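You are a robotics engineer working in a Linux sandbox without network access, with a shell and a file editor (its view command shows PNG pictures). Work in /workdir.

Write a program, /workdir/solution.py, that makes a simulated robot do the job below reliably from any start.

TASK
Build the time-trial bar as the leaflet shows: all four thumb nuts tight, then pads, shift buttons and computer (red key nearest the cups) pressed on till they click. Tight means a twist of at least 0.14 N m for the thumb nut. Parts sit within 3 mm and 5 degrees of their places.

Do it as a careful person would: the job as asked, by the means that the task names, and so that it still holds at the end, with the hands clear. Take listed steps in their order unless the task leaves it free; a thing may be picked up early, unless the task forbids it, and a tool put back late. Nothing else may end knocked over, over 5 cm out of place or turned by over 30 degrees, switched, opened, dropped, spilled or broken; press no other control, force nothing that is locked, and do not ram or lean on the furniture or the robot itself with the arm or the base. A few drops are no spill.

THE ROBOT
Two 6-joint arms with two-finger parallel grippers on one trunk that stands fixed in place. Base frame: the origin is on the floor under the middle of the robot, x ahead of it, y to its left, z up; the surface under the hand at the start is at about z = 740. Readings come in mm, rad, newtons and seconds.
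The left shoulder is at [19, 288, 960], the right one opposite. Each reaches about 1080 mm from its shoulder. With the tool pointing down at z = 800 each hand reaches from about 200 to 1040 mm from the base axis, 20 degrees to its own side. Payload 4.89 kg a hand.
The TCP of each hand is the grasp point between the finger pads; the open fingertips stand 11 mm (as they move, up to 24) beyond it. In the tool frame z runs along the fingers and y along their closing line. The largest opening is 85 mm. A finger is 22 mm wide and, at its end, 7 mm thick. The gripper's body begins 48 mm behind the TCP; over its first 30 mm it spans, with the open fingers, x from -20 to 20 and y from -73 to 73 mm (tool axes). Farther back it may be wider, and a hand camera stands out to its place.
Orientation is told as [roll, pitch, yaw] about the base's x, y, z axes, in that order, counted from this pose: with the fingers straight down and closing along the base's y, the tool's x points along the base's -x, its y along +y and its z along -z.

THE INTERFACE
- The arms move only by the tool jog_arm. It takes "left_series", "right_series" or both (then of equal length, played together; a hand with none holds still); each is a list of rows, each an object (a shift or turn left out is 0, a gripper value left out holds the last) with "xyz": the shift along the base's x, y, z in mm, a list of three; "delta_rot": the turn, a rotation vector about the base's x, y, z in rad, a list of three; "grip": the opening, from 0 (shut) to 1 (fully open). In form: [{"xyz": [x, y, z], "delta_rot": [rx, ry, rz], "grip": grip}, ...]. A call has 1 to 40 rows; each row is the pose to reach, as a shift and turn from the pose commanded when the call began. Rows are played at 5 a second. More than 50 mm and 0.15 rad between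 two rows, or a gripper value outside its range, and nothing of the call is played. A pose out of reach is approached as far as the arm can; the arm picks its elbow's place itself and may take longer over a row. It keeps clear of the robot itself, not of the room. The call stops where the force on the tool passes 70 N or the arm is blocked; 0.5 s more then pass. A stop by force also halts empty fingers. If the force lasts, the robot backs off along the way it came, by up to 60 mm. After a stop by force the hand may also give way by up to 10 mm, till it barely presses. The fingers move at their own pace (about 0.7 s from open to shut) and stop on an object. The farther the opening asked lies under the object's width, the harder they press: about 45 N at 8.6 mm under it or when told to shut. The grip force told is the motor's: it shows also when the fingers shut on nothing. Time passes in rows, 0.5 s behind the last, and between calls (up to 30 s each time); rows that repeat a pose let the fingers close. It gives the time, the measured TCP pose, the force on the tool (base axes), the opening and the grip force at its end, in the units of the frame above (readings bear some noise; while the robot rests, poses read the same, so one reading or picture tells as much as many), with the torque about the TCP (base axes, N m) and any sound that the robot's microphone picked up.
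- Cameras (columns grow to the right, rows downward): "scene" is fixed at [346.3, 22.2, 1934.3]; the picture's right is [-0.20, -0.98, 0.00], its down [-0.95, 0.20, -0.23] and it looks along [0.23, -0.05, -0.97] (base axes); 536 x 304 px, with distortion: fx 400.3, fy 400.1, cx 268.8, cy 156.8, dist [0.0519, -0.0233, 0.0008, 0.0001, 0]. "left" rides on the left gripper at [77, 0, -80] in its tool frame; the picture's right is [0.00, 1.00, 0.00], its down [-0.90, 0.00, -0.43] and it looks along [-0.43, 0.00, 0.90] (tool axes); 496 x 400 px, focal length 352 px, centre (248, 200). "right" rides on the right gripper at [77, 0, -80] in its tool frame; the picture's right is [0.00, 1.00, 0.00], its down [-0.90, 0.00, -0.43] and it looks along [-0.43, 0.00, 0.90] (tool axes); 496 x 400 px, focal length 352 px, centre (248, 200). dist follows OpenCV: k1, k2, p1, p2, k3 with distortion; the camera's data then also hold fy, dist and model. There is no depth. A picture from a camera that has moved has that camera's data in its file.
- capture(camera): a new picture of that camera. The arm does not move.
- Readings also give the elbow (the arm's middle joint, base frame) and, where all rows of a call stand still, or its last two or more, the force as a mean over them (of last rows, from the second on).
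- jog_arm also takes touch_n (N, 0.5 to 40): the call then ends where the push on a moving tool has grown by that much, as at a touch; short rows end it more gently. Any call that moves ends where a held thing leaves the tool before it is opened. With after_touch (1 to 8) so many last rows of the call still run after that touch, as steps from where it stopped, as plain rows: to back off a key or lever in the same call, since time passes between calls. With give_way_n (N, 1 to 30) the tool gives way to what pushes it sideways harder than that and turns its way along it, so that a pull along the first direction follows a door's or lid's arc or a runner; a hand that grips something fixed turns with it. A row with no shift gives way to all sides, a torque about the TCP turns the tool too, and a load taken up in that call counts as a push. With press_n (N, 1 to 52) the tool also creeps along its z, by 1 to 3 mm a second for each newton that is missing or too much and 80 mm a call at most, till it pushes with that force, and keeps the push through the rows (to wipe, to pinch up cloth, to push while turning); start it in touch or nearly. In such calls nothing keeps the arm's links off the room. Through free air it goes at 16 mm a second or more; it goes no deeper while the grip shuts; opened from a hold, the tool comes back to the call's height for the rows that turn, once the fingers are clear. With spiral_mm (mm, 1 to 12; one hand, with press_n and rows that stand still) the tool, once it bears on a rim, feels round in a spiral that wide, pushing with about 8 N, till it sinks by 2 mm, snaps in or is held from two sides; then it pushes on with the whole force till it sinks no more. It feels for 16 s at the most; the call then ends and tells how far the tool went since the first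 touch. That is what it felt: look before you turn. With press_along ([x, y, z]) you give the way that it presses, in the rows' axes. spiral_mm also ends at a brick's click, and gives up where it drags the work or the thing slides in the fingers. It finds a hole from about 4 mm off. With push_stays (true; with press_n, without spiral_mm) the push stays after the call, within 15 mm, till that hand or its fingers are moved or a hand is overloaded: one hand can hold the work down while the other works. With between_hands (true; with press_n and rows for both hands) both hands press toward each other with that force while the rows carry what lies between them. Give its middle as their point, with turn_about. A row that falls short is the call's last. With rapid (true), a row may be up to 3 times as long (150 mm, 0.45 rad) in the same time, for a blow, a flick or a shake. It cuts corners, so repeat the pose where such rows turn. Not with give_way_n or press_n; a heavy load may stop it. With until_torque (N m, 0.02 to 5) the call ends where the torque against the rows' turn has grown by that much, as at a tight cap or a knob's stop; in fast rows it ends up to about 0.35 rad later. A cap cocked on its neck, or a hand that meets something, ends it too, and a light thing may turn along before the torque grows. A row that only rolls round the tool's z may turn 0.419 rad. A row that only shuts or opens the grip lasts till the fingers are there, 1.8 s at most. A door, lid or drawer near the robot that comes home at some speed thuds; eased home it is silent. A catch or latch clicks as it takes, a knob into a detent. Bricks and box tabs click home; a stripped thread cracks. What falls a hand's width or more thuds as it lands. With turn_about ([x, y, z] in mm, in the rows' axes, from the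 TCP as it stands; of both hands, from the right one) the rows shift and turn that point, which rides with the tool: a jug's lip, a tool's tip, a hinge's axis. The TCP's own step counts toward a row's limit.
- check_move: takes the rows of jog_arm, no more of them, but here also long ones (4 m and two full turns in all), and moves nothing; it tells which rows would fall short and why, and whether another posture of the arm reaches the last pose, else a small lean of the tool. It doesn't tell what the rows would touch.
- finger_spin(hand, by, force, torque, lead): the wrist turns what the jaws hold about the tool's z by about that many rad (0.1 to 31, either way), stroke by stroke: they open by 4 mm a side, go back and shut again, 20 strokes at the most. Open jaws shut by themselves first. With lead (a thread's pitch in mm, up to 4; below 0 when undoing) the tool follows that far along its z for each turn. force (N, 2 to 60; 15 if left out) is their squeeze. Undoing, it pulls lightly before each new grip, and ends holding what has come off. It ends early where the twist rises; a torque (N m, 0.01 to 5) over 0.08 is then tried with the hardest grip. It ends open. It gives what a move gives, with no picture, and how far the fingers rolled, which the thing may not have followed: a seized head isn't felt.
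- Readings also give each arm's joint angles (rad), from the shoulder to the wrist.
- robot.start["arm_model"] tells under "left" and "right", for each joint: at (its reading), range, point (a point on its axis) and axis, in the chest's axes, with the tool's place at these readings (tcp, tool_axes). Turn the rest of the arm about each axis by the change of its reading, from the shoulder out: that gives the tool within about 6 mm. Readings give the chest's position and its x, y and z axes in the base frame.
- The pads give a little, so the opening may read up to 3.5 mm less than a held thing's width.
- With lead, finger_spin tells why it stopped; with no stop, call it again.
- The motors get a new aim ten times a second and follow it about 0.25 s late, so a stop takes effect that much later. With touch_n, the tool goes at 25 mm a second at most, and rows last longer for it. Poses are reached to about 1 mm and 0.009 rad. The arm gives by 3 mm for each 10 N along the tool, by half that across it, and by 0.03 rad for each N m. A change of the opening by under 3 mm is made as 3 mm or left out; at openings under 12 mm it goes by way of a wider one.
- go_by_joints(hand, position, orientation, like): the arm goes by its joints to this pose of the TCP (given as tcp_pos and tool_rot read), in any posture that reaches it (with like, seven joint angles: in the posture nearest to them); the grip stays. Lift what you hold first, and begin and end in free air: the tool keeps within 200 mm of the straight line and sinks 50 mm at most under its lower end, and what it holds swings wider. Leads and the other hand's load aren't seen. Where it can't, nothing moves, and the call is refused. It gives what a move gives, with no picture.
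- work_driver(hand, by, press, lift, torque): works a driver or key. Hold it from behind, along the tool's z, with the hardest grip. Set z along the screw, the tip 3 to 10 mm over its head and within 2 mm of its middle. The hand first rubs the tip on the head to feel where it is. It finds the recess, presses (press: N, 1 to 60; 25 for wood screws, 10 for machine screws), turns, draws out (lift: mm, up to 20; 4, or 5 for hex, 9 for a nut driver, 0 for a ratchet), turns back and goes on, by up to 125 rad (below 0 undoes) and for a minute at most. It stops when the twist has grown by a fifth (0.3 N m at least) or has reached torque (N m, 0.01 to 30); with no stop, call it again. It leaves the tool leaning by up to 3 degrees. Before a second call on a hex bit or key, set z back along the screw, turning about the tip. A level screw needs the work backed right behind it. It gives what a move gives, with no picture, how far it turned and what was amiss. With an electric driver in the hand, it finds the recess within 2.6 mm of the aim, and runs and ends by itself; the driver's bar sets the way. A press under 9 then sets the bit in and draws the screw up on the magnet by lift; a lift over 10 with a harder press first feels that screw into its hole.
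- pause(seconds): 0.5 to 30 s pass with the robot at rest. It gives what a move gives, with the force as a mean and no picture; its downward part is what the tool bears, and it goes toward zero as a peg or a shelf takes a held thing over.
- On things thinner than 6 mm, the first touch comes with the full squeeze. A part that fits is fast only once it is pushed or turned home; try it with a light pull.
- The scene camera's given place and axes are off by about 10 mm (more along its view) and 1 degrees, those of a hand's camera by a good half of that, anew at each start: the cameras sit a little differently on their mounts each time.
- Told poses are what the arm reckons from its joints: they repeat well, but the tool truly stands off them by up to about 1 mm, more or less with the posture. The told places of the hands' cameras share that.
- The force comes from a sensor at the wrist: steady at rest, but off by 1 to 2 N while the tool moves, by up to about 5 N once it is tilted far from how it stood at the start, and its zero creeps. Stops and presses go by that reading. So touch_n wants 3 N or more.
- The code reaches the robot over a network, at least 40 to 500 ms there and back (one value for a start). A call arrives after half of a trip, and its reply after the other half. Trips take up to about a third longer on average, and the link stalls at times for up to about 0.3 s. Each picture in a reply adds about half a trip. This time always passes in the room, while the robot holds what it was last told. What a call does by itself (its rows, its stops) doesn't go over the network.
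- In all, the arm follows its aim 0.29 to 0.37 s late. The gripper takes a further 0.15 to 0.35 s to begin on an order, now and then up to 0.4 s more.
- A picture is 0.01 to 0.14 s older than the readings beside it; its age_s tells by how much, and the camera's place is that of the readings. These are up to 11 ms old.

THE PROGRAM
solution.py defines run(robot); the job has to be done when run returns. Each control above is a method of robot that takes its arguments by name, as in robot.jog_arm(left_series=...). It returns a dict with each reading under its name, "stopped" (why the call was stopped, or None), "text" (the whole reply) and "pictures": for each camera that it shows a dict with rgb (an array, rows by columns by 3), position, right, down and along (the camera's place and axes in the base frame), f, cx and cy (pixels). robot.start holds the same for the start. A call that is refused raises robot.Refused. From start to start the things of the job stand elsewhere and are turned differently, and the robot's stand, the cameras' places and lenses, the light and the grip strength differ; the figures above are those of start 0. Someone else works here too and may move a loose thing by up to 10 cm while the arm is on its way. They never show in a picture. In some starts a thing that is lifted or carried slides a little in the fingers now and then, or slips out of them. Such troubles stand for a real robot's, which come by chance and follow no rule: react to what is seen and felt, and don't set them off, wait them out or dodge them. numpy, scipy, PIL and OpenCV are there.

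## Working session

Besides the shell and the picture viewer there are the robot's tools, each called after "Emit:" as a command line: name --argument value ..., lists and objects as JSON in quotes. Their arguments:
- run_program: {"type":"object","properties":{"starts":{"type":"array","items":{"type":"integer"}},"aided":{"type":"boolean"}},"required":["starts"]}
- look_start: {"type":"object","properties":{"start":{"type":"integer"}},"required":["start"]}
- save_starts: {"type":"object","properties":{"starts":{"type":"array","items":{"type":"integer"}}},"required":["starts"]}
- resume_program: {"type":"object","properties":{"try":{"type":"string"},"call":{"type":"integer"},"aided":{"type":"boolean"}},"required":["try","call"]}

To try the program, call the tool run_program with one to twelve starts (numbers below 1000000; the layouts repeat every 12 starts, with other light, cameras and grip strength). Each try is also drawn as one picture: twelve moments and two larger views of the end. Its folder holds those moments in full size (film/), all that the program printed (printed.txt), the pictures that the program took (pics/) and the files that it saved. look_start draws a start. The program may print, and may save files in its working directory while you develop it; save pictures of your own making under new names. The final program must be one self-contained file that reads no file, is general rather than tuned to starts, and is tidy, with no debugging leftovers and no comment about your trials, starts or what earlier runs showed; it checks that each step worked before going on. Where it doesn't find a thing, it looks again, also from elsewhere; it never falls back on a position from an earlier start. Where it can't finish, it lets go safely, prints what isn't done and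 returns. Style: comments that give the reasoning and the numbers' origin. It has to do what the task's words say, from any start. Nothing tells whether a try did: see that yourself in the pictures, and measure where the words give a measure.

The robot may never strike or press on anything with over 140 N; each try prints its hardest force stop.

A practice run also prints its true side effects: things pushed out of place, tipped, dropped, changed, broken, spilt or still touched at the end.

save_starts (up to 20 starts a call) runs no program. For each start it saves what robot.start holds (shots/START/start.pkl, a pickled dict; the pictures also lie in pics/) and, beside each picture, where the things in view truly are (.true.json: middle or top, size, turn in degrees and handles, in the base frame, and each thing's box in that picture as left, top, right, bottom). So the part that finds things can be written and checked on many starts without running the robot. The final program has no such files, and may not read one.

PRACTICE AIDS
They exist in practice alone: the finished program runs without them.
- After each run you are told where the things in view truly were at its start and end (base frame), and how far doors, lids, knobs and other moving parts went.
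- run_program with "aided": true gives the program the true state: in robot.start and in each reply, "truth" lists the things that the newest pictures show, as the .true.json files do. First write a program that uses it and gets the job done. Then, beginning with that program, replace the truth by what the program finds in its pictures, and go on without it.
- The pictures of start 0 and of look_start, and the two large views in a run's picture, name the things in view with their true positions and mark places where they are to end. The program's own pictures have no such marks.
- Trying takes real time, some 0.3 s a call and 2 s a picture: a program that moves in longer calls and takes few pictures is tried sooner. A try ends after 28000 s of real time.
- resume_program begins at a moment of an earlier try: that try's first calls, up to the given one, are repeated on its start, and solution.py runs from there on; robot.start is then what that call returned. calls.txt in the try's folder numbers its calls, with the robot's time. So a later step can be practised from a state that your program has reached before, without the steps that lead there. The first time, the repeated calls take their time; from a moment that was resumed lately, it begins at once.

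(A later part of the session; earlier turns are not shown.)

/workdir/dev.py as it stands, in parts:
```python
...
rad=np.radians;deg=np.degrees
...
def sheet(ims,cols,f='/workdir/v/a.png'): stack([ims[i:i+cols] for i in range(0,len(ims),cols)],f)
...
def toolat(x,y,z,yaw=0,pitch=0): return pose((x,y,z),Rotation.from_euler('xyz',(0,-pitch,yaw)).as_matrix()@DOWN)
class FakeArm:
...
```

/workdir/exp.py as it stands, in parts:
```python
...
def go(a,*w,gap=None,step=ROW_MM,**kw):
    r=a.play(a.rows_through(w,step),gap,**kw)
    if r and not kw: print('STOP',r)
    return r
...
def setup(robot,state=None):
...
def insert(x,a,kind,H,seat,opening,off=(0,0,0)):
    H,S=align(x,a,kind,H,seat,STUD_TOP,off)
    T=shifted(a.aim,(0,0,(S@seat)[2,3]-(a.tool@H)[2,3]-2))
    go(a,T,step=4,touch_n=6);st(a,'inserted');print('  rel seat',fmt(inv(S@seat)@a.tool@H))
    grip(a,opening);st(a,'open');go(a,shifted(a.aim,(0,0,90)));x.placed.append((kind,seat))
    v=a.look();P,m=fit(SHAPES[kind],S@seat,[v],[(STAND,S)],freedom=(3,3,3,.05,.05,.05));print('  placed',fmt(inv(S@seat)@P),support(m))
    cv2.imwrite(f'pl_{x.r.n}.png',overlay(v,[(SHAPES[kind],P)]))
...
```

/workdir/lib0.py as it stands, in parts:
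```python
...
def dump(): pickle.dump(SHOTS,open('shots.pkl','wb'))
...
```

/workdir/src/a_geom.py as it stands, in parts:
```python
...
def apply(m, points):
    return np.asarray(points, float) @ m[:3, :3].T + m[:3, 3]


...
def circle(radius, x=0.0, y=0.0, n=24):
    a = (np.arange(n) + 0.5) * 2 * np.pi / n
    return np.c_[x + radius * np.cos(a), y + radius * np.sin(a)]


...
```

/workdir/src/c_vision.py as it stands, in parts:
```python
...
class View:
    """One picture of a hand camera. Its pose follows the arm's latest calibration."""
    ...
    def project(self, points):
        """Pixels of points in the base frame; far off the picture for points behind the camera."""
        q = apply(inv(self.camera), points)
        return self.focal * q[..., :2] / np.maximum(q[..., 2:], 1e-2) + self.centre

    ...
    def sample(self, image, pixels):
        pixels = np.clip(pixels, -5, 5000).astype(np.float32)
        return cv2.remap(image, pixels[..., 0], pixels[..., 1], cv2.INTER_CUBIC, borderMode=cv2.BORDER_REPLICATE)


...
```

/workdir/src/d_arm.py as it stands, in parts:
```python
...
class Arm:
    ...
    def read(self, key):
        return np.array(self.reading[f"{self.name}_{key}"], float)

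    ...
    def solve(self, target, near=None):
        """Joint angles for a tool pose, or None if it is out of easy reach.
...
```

View /workdir/v/a.png

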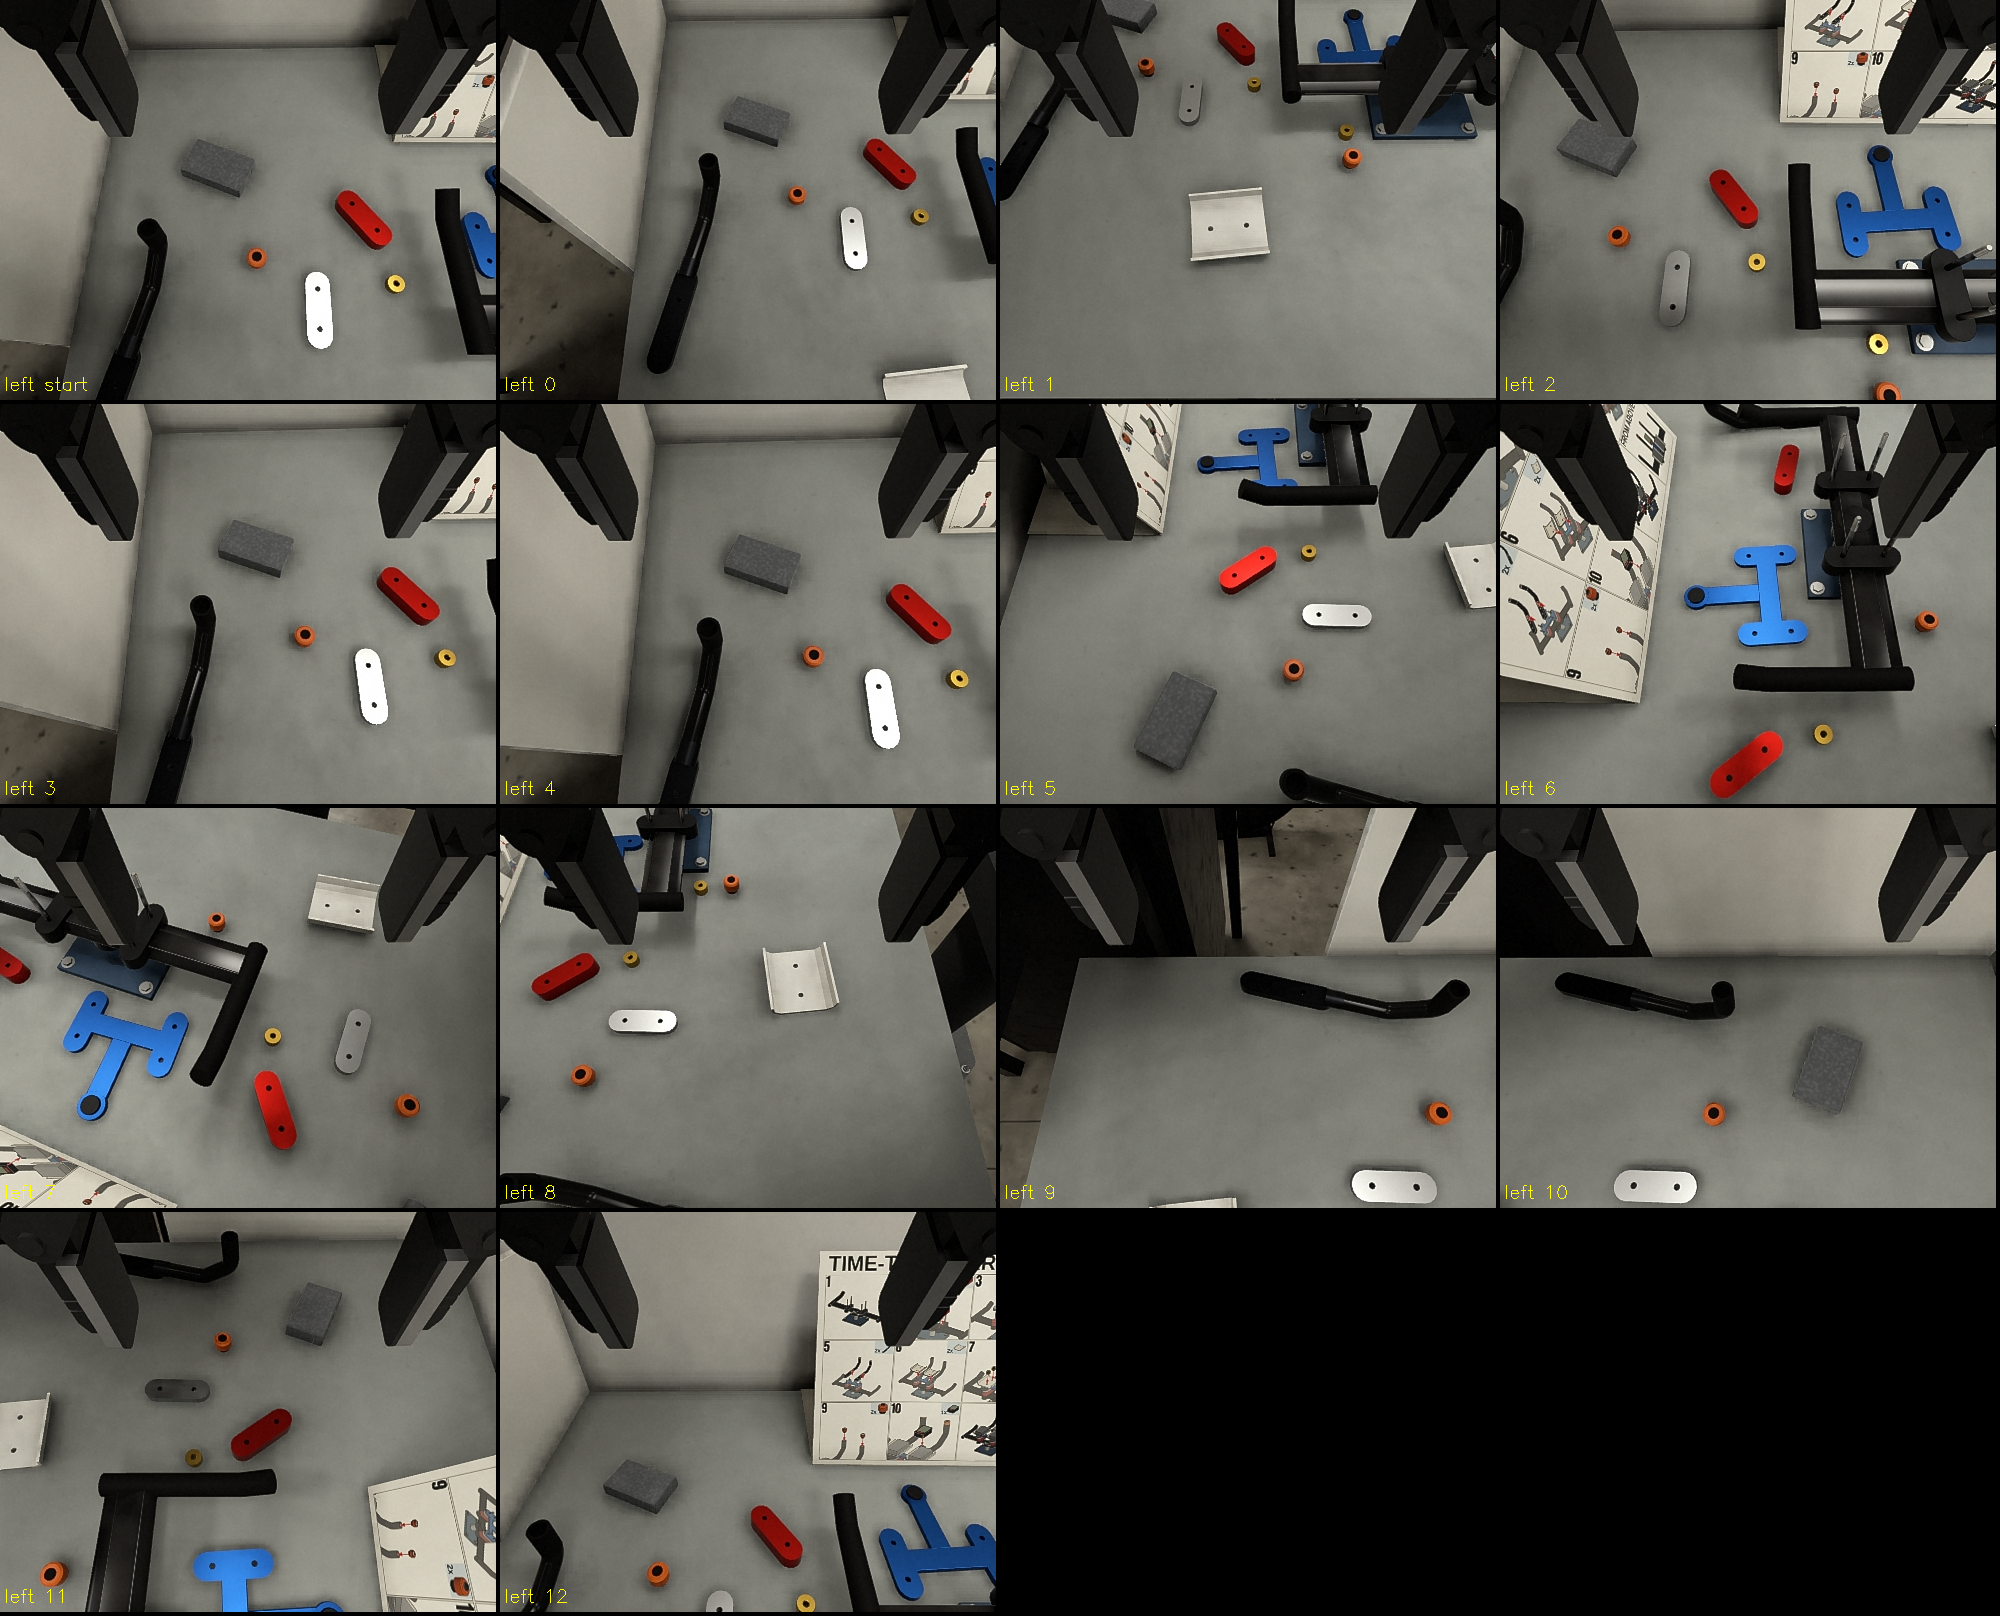

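```bash
cd /workdir; python3 - <<'E'
from dev import *
ims=[]
for n in (2,4,5,10,6,7):
    im=cv2.imread(f'shots/{n}/pics/000_scene.png');im=(255*(im/255.)**.45).astype(np.uint8);ims.append(cv2.resize(im,None,fx=1.7,fy=1.7,interpolation=cv2.INTER_CUBIC))
sheet(ims,2)
E
cat > solution.py <<'E'
import sys; sys.path.insert(0,'/workdir')
from exp import *
def run(robot):
    x=setup(robot);L,R=x.L,x.R;out=[]
    def shot(a,tag):
        p=robot.capture(camera=a.name)['pictures'][a.name];out.append((a.name,tag,p))
    go(L,toolat(450,250,1100));go(R,toolat(450,-300,1100))
    for a,ps in ((L,[(450,200,1100,90,20),(450,200,1150,90,60),(500,100,1250,90,80),(650,200,1150,90,60),(300,200,1150,110,60),(600,200,1150,45,60),(600,200,1150,0,60)]),(R,[(500,-400,1100,-90,20),(500,-400,1150,-90,60),(600,-400,1150,-45,50),(600,-400,1150,0,50)])):
        for i,(px,py,pz,yaw,pitch) in enumerate(ps):
            T=toolat(px,py,pz,rad(yaw),rad(pitch))
            if a.solve(T) is None: print('no reach',a.name,i);continue
            go(a,T);shot(a,i);print(a.name,i,a.joints,a.read('elbow'))
        go(a,toolat(450,a.side*300,1100))
    pickle.dump(dict(model=robot.start['arm_model'],shots=out),open('shots.pkl','wb'))
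E
```

```text
(no output)
```

View /workdir/v/a.png

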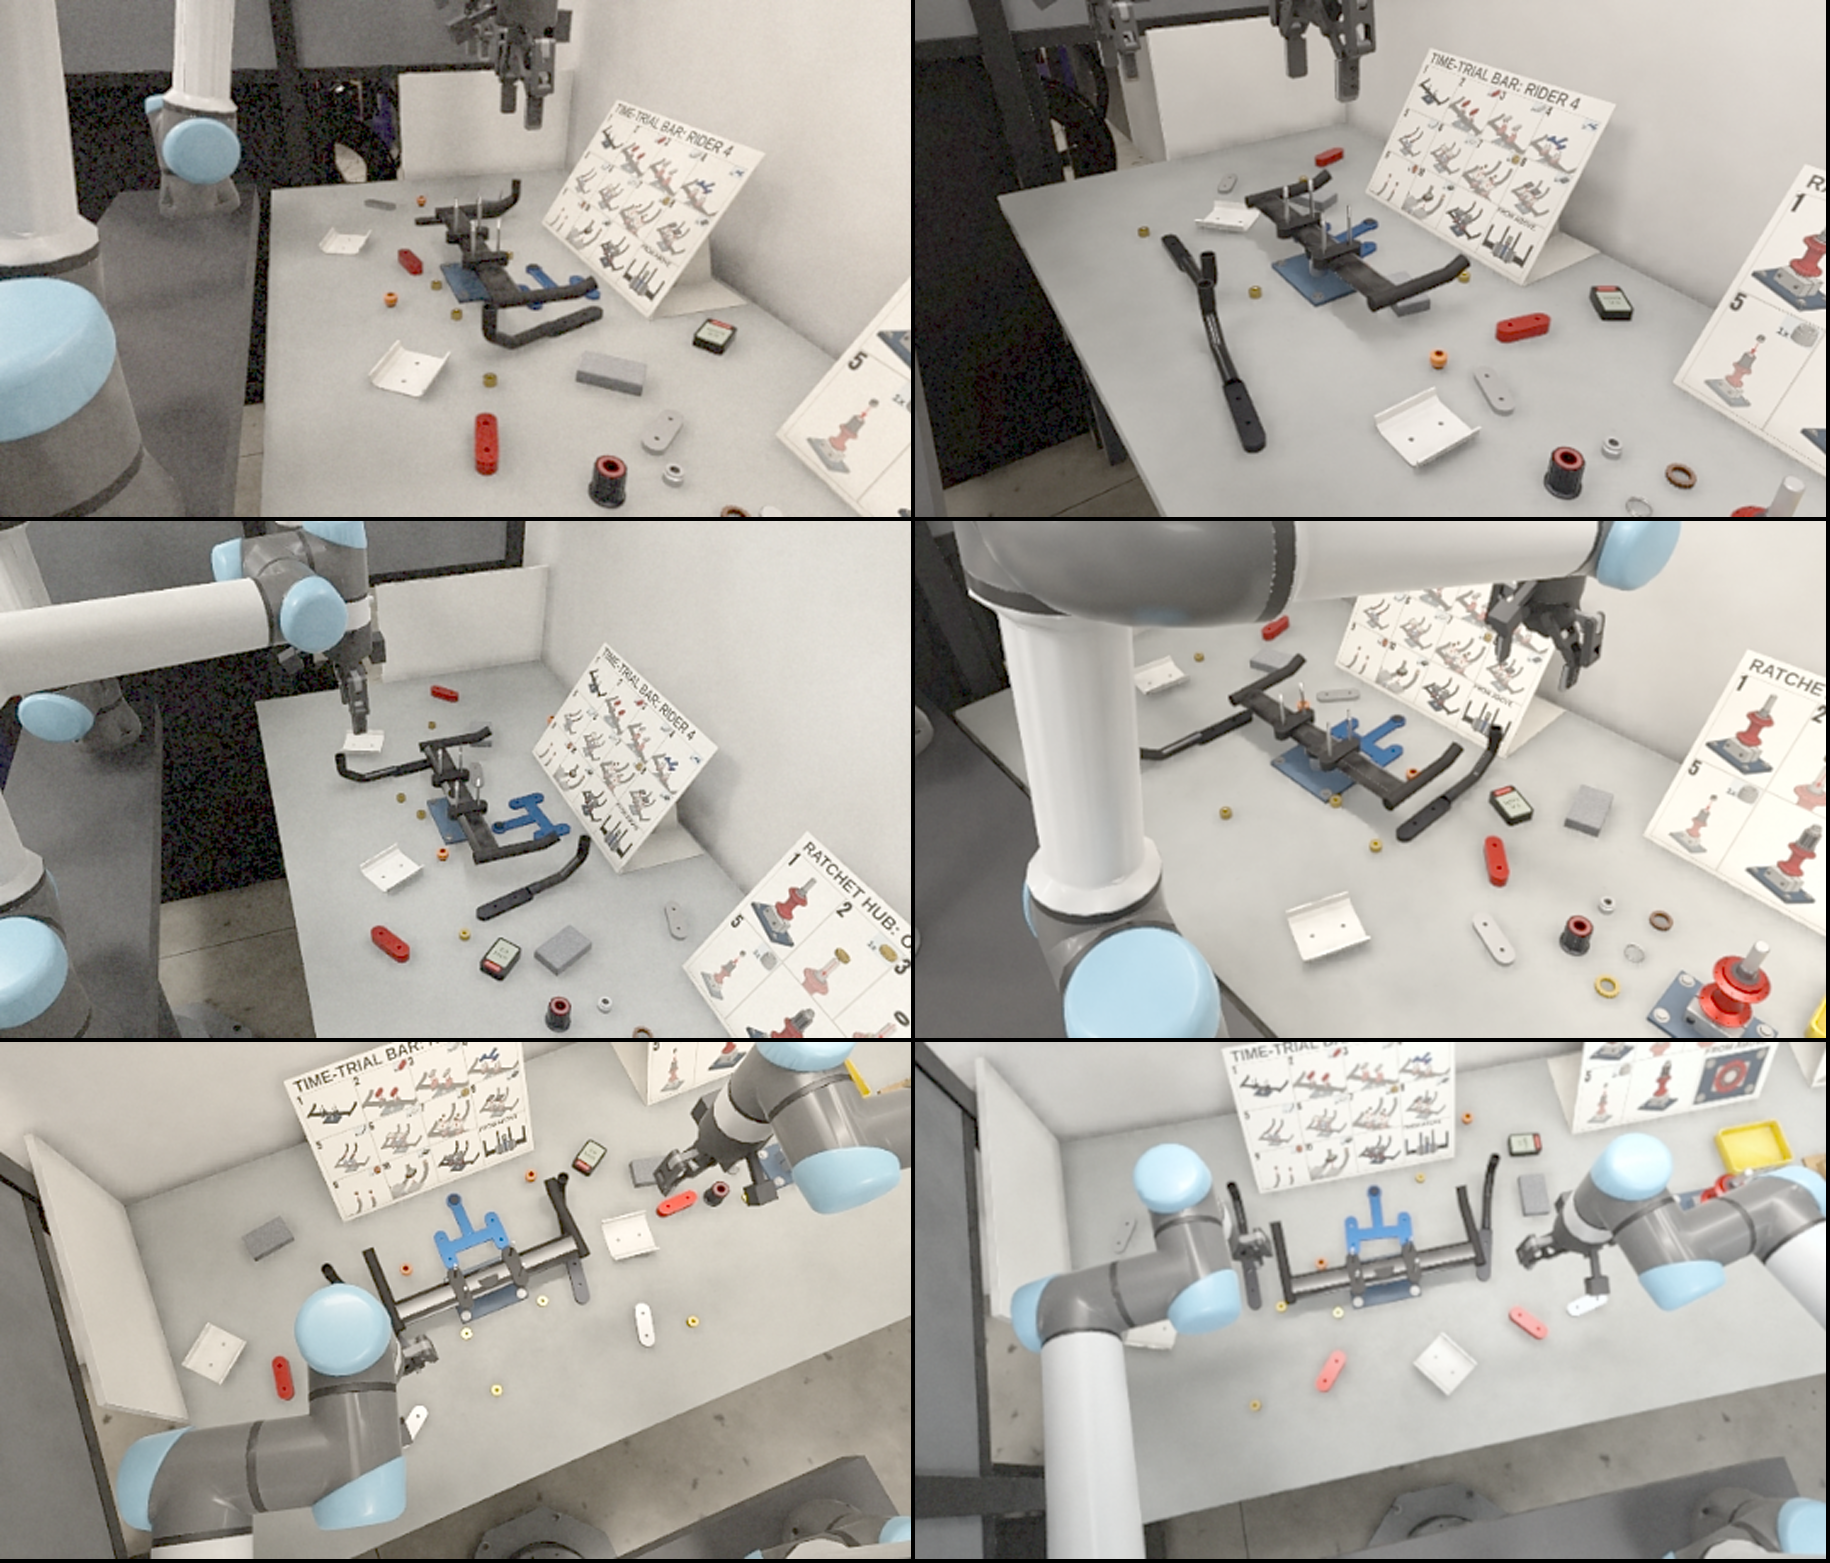

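Emit:
run_program --starts '[1,8]'

```text
start 1: the program ran to its end; ended at 32 s after 24 calls; force stops 0; side effects: none; picture: runs/013_start1/film.png
truly, at the start (base frame, mm): tall red riser middle [868.0, 203.0, 750.0], turned 23.0 degrees; tall red riser middle [512.0, -399.0, 750.0], turned 0.0 degrees; short silver riser middle [640.0, 410.0, 745.0], turned 17.0 degrees; short silver riser middle [846.0, -598.0, 745.0], turned 1.0 degrees; blue bridge middle [798.0, -35.0, 746.0], turned -90.0 degrees; bar extension middle [649.0, 245.0, 782.0], turned -79.0 degrees; bar extension middle [545.0, -273.0, 782.0], turned -93.0 degrees; white arm cup middle [528.0, 375.0, 750.0], turned 33.0 degrees; white arm cup middle [668.0, -387.0, 750.0], turned 120.0 degrees; thumb nut middle [501.0, 106.0, 746.0], turned 19.0 degrees; grey arm pad middle [810.0, 372.0, 750.0], turned -89.0 degrees; orange shift button middle [788.0, 80.0, 752.0], turned 34.0 degrees; thumb nut middle [568.0, 178.0, 746.0], turned -154.0 degrees; thumb nut middle [567.0, -95.0, 746.0], turned 108.0 degrees; grey arm pad middle [388.0, -80.0, 750.0], turned -123.0 degrees; orange shift button middle [454.0, -206.0, 752.0], turned -155.0 degrees
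truly, at the end (base frame, mm): tall red riser middle [868.0, 203.0, 750.0], turned 23.0 degrees; tall red riser middle [512.0, -399.0, 750.0], turned 0.0 degrees; short silver riser middle [640.0, 410.0, 745.0], turned 17.0 degrees; short silver riser middle [846.0, -598.0, 745.0], turned 1.0 degrees; blue bridge middle [798.0, -35.0, 746.0], turned -90.0 degrees; bar extension middle [649.0, 245.0, 782.0], turned -79.0 degrees; bar extension middle [545.0, -273.0, 782.0], turned -93.0 degrees; white arm cup middle [528.0, 375.0, 750.0], turned 33.0 degrees; white arm cup middle [668.0, -387.0, 750.0], turned 120.0 degrees; thumb nut middle [501.0, 106.0, 746.0], turned 19.0 degrees; grey arm pad middle [810.0, 372.0, 750.0], turned -89.0 degrees; orange shift button middle [788.0, 80.0, 752.0], turned 34.0 degrees; thumb nut middle [568.0, 178.0, 746.0], turned -154.0 degrees; thumb nut middle [567.0, -95.0, 746.0], turned 108.0 degrees; grey arm pad middle [388.0, -80.0, 750.0], turned -123.0 degrees; orange shift button middle [454.0, -206.0, 752.0], turned -155.0 degrees
left 0 [ 0.38 -0.03  1.71  1.55  1.89  1.98] [  45.1  419.1 1385.1]
left 1 [0.6  0.24 1.41 0.88 2.37 2.51] [ 139.   356.9 1372.9]
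no reach left 2
left 3 [0.45 0.62 0.89 0.87 2.47 2.33] [ 278.8  308.1 1307. ]
left 4 [0.67 0.13 1.51 0.67 2.04 2.85] [  99.   380.  1381.1]
left 5 [0.56 0.12 1.75 1.92 2.62 1.51] [ 101.1  386.  1381.8]
left 6 [0.56 0.12 1.75 1.93 2.62 1.5 ] [ 100.   385.9 1382.1]
right 0 [-0.07 -0.13  1.85  1.74  1.92  1.49] [   5.1 -409.  1381.1]
right 1 [ 0.21 -0.    1.78  1.45  2.58  1.96] [  57.1 -414.  1384.9]
right 2 [ 0.04 -0.07  2.    2.61  2.17  0.62] [  32.1 -414.  1384.1]
right 3 [-0.33 -0.24  2.18  2.78  1.32 -0.22] [ -34.9 -380.  1371.9]

start 8: the program ran to its end; ended at 39 s after 24 calls; force stops 0; side effects: none; picture: runs/013_start8/film.png
truly, at the start (base frame, mm): tall red riser middle [727.0, 175.0, 750.0], turned -54.0 degrees; tall red riser middle [667.0, -229.0, 750.0], turned 167.0 degrees; short silver riser middle [619.0, 238.0, 745.0], turned -92.0 degrees; short silver riser middle [856.0, -475.0, 745.0], turned -106.0 degrees; blue bridge middle [732.0, -22.0, 746.0], turned -87.0 degrees; bar extension middle [583.0, 447.0, 782.0], turned -105.0 degrees; bar extension middle [675.0, -340.0, 782.0], turned -83.0 degrees; white arm cup middle [423.0, 180.0, 750.0], turned 6.0 degrees; white arm cup middle [394.0, -389.0, 750.0], turned 78.0 degrees; thumb nut middle [647.0, 147.0, 746.0], turned -169.0 degrees; thumb nut middle [508.0, -210.0, 746.0], turned 94.0 degrees; grey arm pad middle [804.0, 359.0, 750.0], turned 157.0 degrees; orange shift button middle [677.0, 308.0, 752.0], turned -49.0 degrees; thumb nut middle [560.0, 21.0, 746.0], turned -20.0 degrees; thumb nut middle [398.0, -279.0, 746.0], turned -25.0 degrees; grey arm pad middle [660.0, -423.0, 750.0], turned -92.0 degrees
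truly, at the end (base frame, mm): tall red riser middle [727.0, 175.0, 750.0], turned -54.0 degrees; tall red riser middle [667.0, -229.0, 750.0], turned 167.0 degrees; short silver riser middle [619.0, 238.0, 745.0], turned -92.0 degrees; short silver riser middle [856.0, -475.0, 745.0], turned -106.0 degrees; blue bridge middle [732.0, -22.0, 746.0], turned -87.0 degrees; bar extension middle [583.0, 447.0, 782.0], turned -105.0 degrees; bar extension middle [675.0, -340.0, 782.0], turned -83.0 degrees; white arm cup middle [423.0, 180.0, 750.0], turned 6.0 degrees; white arm cup middle [394.0, -389.0, 750.0], turned 78.0 degrees; thumb nut middle [647.0, 147.0, 746.0], turned -169.0 degrees; thumb nut middle [508.0, -210.0, 746.0], turned 94.0 degrees; grey arm pad middle [804.0, 359.0, 750.0], turned 157.0 degrees; orange shift button middle [677.0, 308.0, 752.0], turned -49.0 degrees; thumb nut middle [560.0, 21.0, 746.0], turned -20.0 degrees; thumb nut middle [398.0, -279.0, 746.0], turned -25.0 degrees; grey arm pad middle [660.0, -423.0, 750.0], turned -92.0 degrees
left 0 [ 0.39 -0.03  1.72  1.55  1.89  1.98] [  44.1  419.  1385. ]
left 1 [0.6  0.24 1.41 0.88 2.37 2.5 ] [ 139.9  357.  1373.1]
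no reach left 2
left 3 [0.44 0.62 0.89 0.86 2.47 2.34] [ 280.   307.1 1306.1]
left 4 [0.67 0.13 1.51 0.67 2.05 2.85] [  98.9  380.1 1381.1]
left 5 [0.56 0.12 1.75 1.94 2.62 1.49] [ 100.9  385.9 1381.9]
left 6 [0.56 0.12 1.76 1.95 2.62 1.48] [ 100.   386.  1381.9]
right 0 [-0.07 -0.13  1.85  1.74  1.92  1.5 ] [   4.9 -409.1 1381.2]
right 1 [0.21 0.   1.78 1.44 2.58 1.97] [  58.  -412.9 1384.9]
right 2 [ 0.04 -0.07  2.    2.62  2.17  0.61] [  32.1 -414.  1384.1]
right 3 [-0.33 -0.25  2.19  2.78  1.31 -0.22] [ -35.1 -380.  1372.3]
```

```bash
cd /workdir; python3 - <<'E'
from dev import *
d=pickle.load(open(f'runs/013_start1/shots.pkl','rb'))
ims=[]
for h,t,p in d['shots']:
    im=(255*(p['rgb'][::-1,::-1,::-1]/255.)**.45).astype(np.uint8).copy();cv2.putText(im,f'{h} {t}',(4,390),0,.6,(0,255,255),1);ims.append(im)
sheet(ims,4)
E
```

```text
(no output)
```

View /workdir/v/a.png

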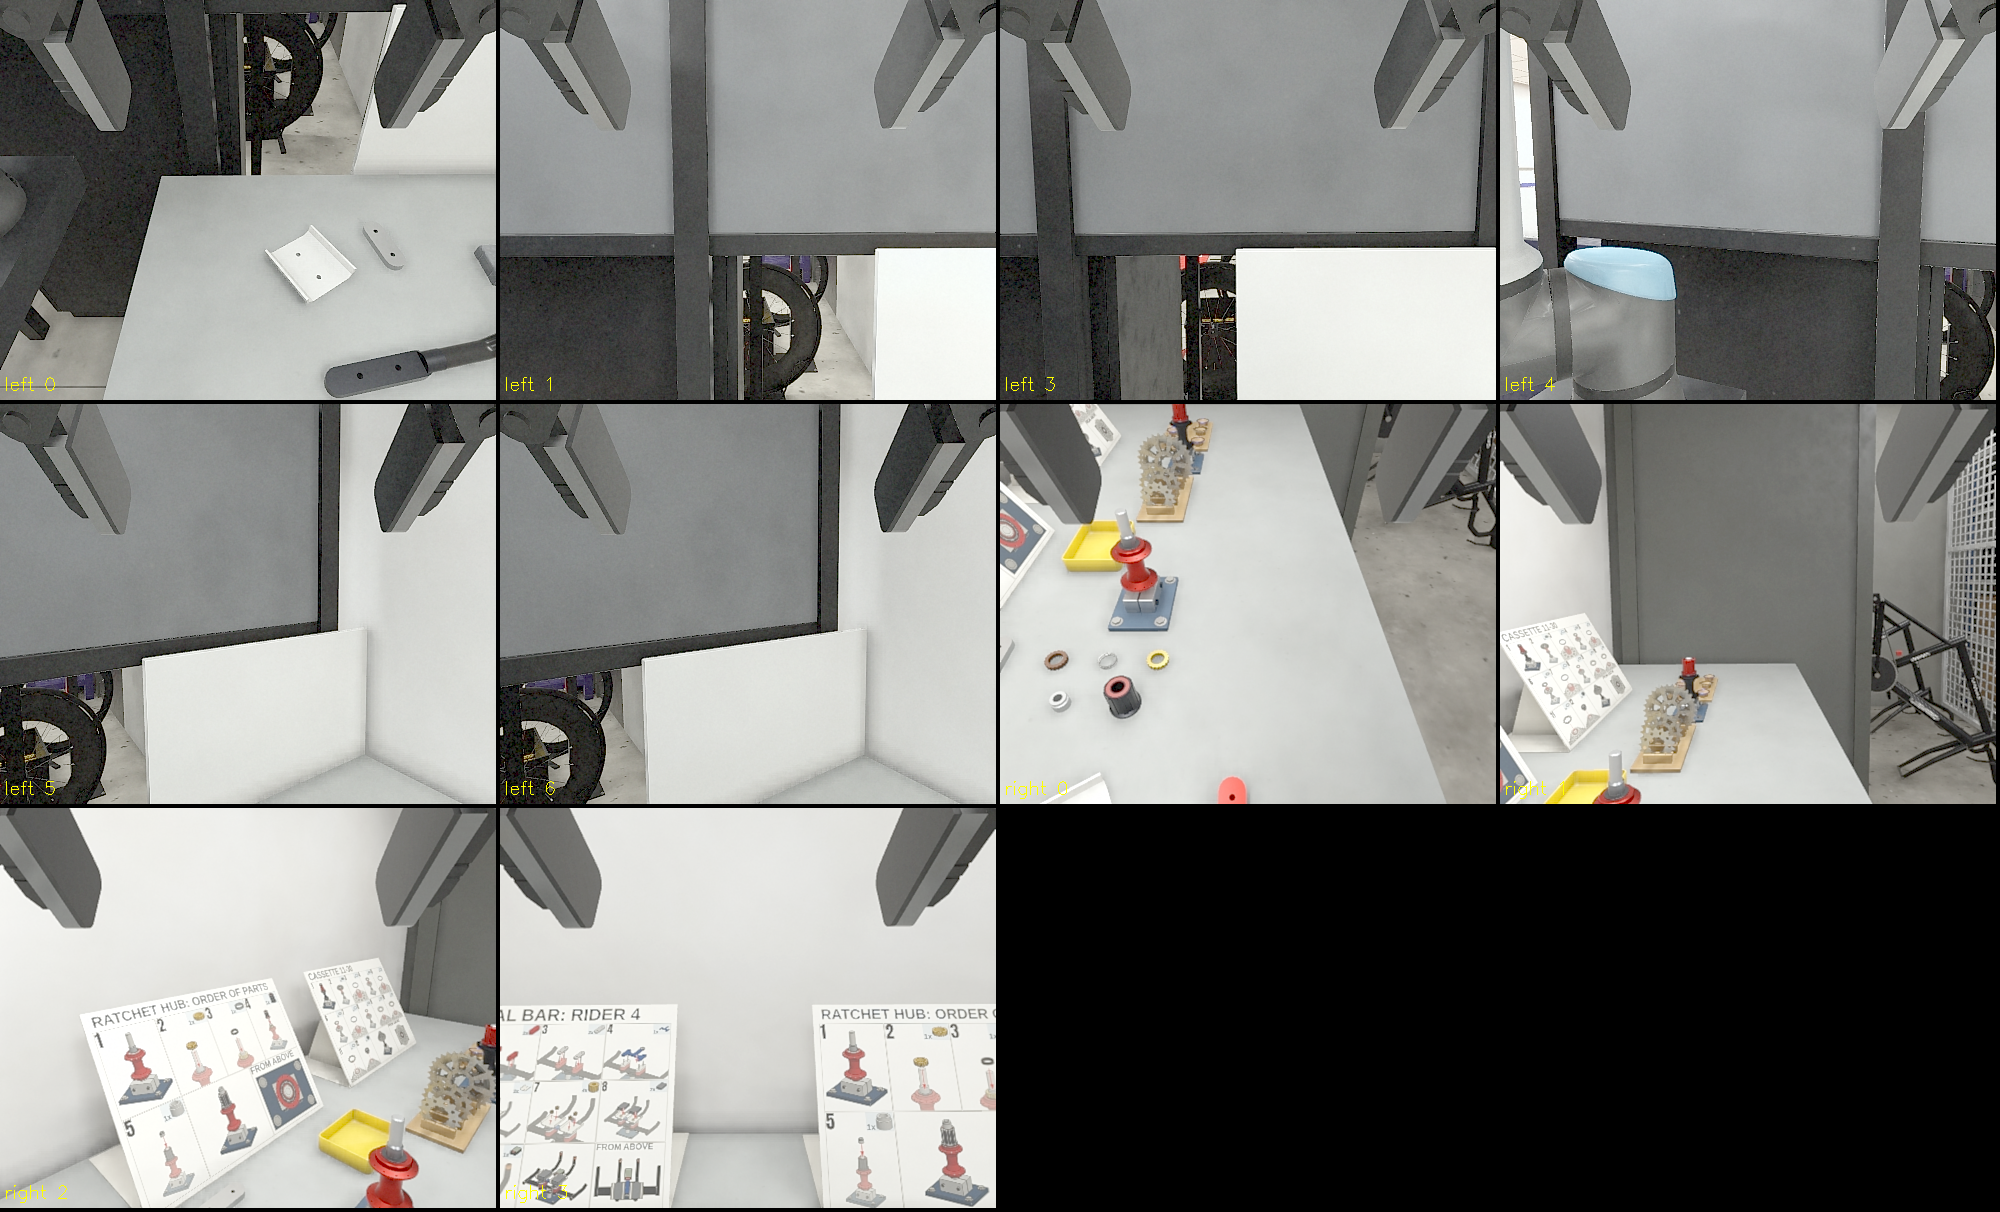

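```bash
cd /workdir; cat > sv.py <<'E'
from dev import *
import json
def load(n,run='012'):
    d=pickle.load(open(f'/workdir/runs/{run}_start{n}/shots.pkl','rb'))
    arms={'left':FakeArm(),'right':FakeArm()}
    vs=[]
    for h,t,p in d['shots']:
        v=View(p,arms[h]);v.tag=(h,t);vs.append(v)
    return arms,vs
def truth(n):
    out=[]
    for c in ('scene','left','right'):
        for t in json.load(open(f'/workdir/shots/{n}/pics/000_{c}.true.json'))['things']:
            if not any(u['centre']==t['centre'] for u in out): out.append(t)
    return out
def silhouette(v,things):
    m=np.zeros(v.rgb.shape[:2],np.uint8)
    for sh,T in things:
        for s in sh.solids:
            q=apply(inv(v.camera)@T,s.corners)
            if (q[:,2]>3).sum()<3: continue
            uv=v.focal*q[:,:2]/np.maximum(q[:,2:],3)+v.centre
            cv2.fillConvexPoly(m,cv2.convexHull(uv.round().astype(np.int32)),1)
    return m
def mosaic(vs,h=0,cell=2.,x0=150,x1=1250,y0=-950,y1=750):
    X,Y=np.meshgrid(np.arange(x1,x0,-cell),np.arange(y1,y0,-cell),indexing='ij');P=np.dstack([X,Y,np.full_like(X,740+h)])
    L=[]
    for v in vs:
        uv=v.project(P);m=cv2.dilate(silhouette(v,[v.fingers]),np.ones((9,9)))
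        uvf=np.clip(uv,-5,5000).astype(np.float32)
        ok=cv2.remap(1-m,uvf[...,0],uvf[...,1],cv2.INTER_NEAREST)>0
        im=v.sample(v.rgb,uv).astype(np.float32);im[~ok]=np.nan;L.append(im)
    import warnings;warnings.simplefilter('ignore')
    return np.nan_to_num(np.nanmedian(L,0)).astype(np.uint8)[:,:,::-1].copy()
E
python3 - <<'E'
from sv import *
ims=[]
for n in range(12):
    arms,vs=load(n);im=mosaic(vs,cell=2.5)
    for x in range(200,1250,200): cv2.line(im,(0,int((1250-x)/2.5)),(12,int((1250-x)/2.5)),(0,255,255));cv2.putText(im,str(x),(14,int((1250-x)/2.5)),0,.35,(0,255,255))
    for y in range(-800,750,200): cv2.line(im,(int((750-y)/2.5),0),(int((750-y)/2.5),12),(0,255,255));cv2.putText(im,str(y),(int((750-y)/2.5),22),0,.35,(0,255,255))
    cv2.putText(im,f'#{n}',(600,420),0,.7,(0,255,0),2);ims.append(im)
sheet(ims,3)
E
```

```text
(no output)
```

View /workdir/v/a.png

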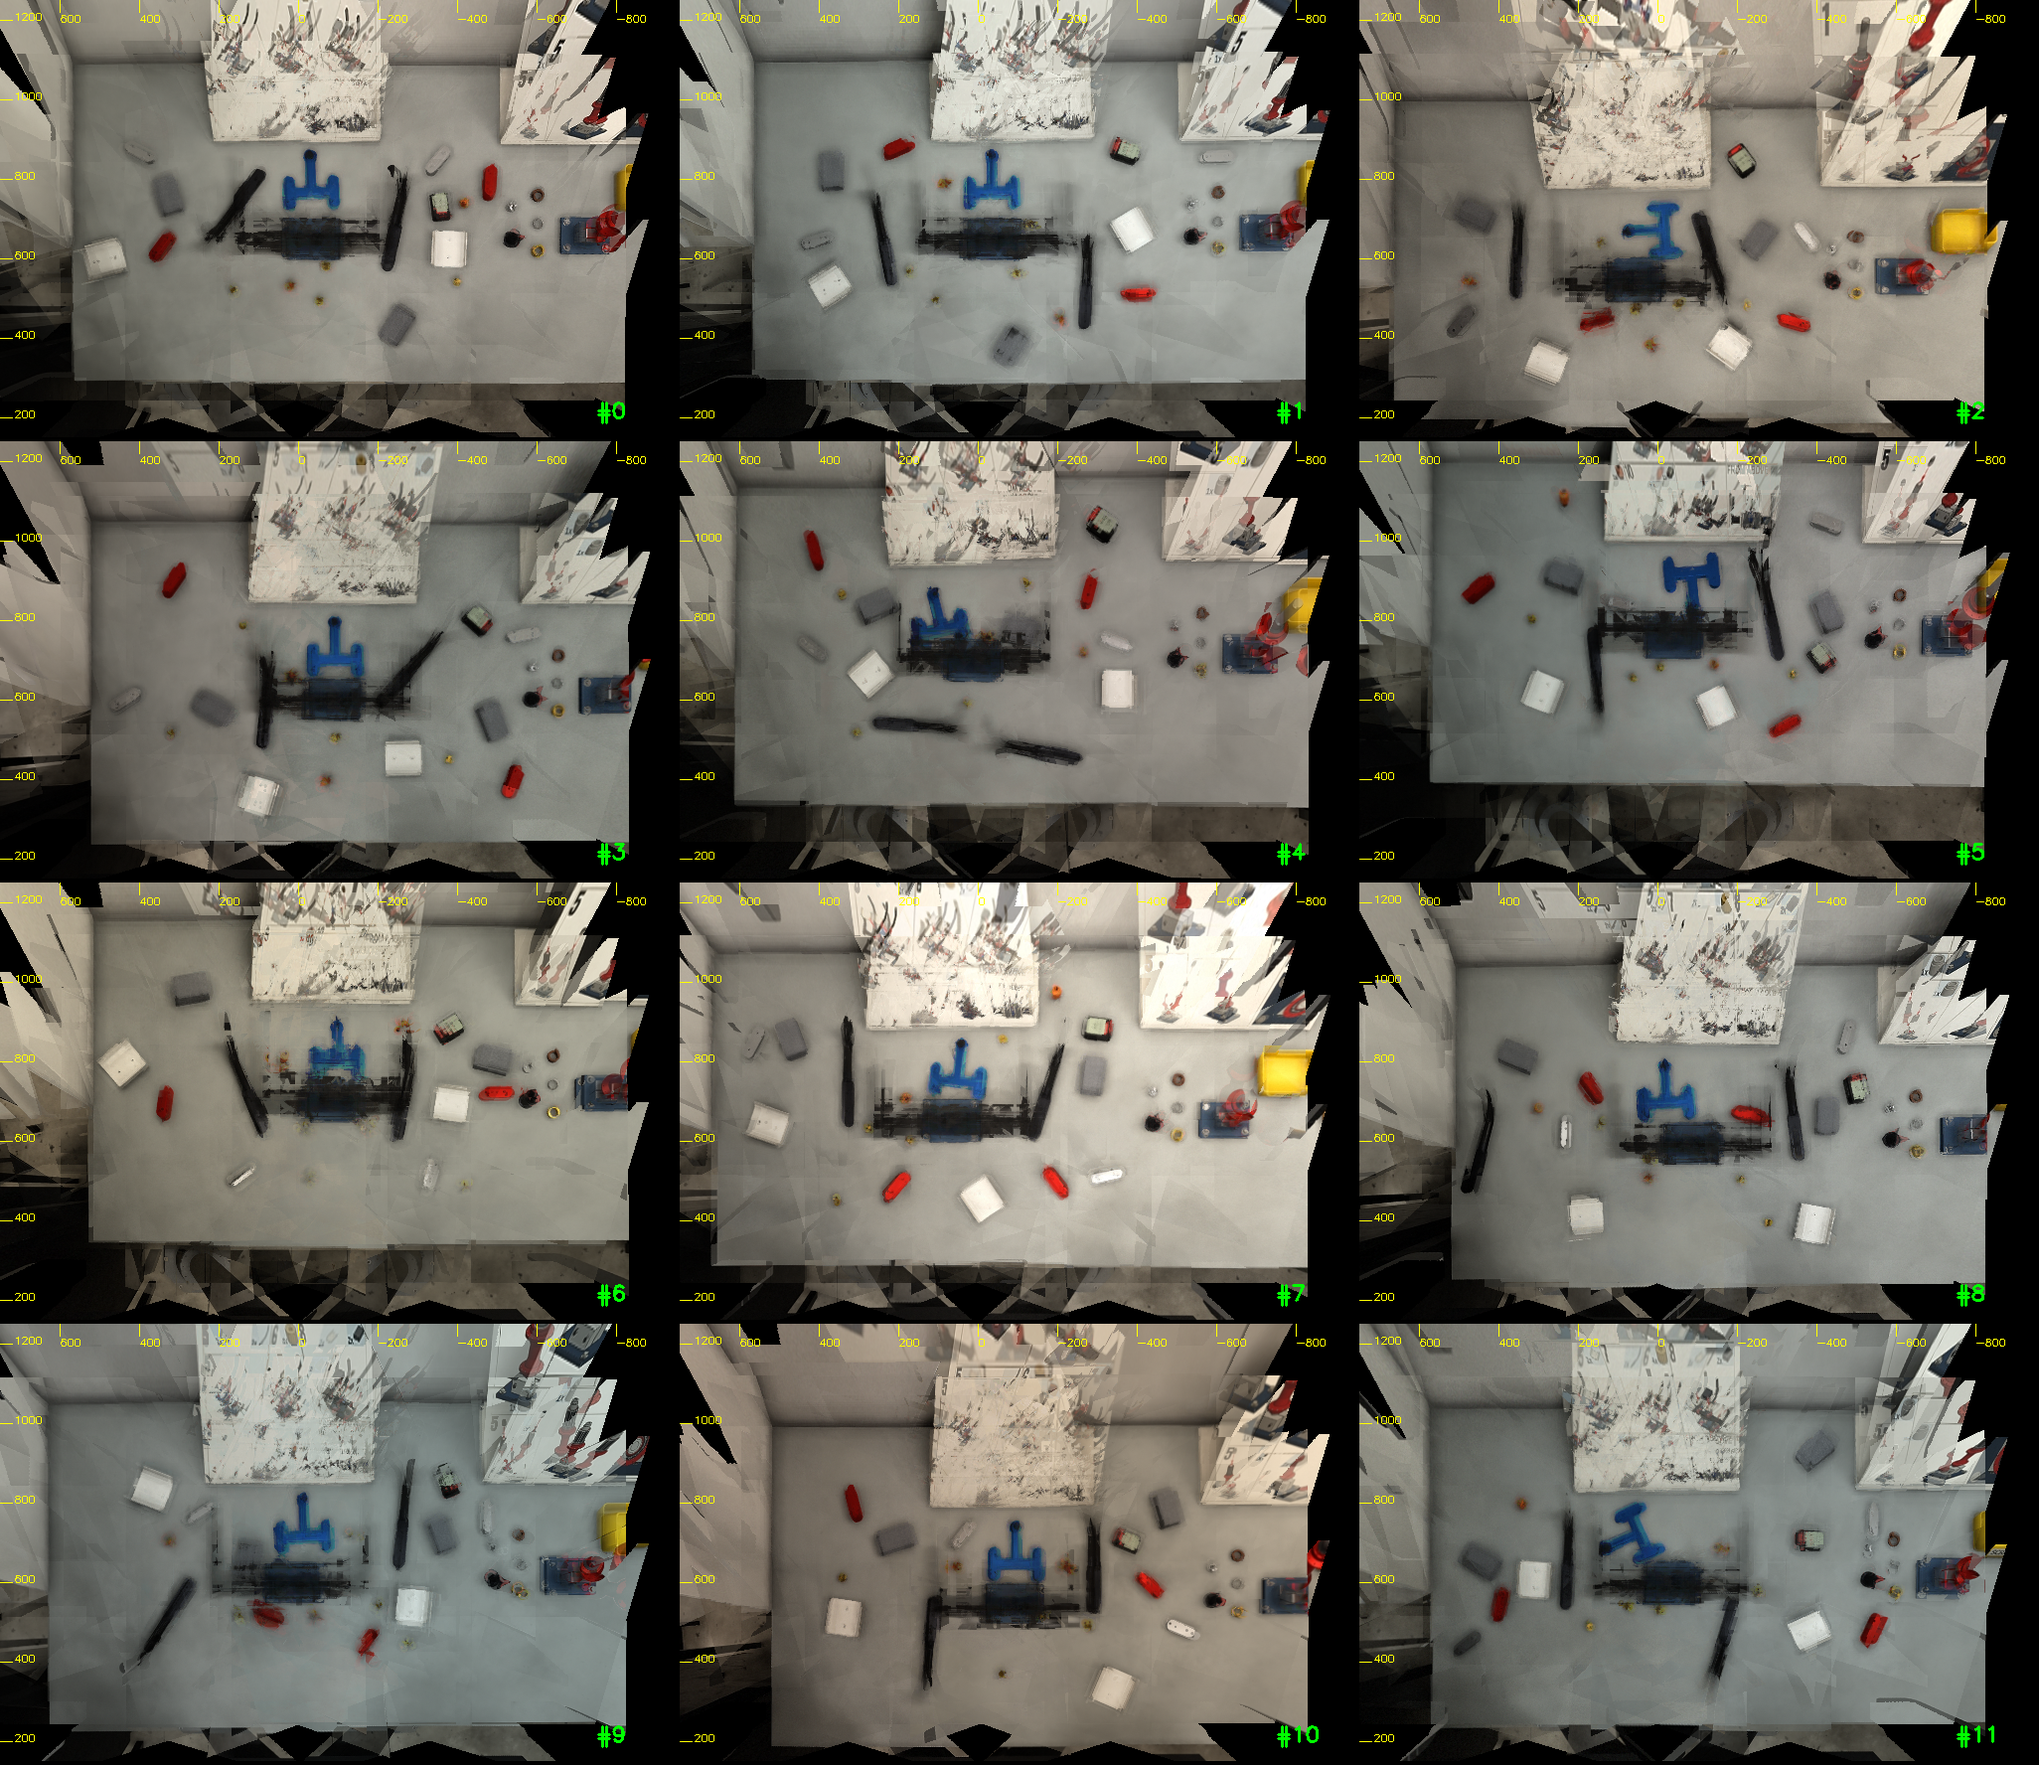

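```bash
cd /workdir; python3 - <<'E'
from sv import *
ims=[]
for n in range(12):
    arms,vs=load(n)
    v=[v for v in vs if v.tag==('left',9)][0]
    im=(255*(v.rgb[::-1,::-1,::-1]/255.)**.4).astype(np.uint8).copy()
    for y in range(500,701,50):
        p=v.project(np.array([[x,y,740] for x in (300,400,500,600)]));p=(v.size-1-p).astype(int)
        for q in p: cv2.circle(im,tuple(q),2,(0,0,255) if y%100 else (0,255,0),-1)
        cv2.putText(im,str(y),tuple(p[2]),0,.35,(0,255,255))
    cv2.putText(im,f'#{n}',(4,390),0,.6,(0,255,255),1);ims.append(im[:260])
sheet(ims,4)
E
```

```text
(no output)
```

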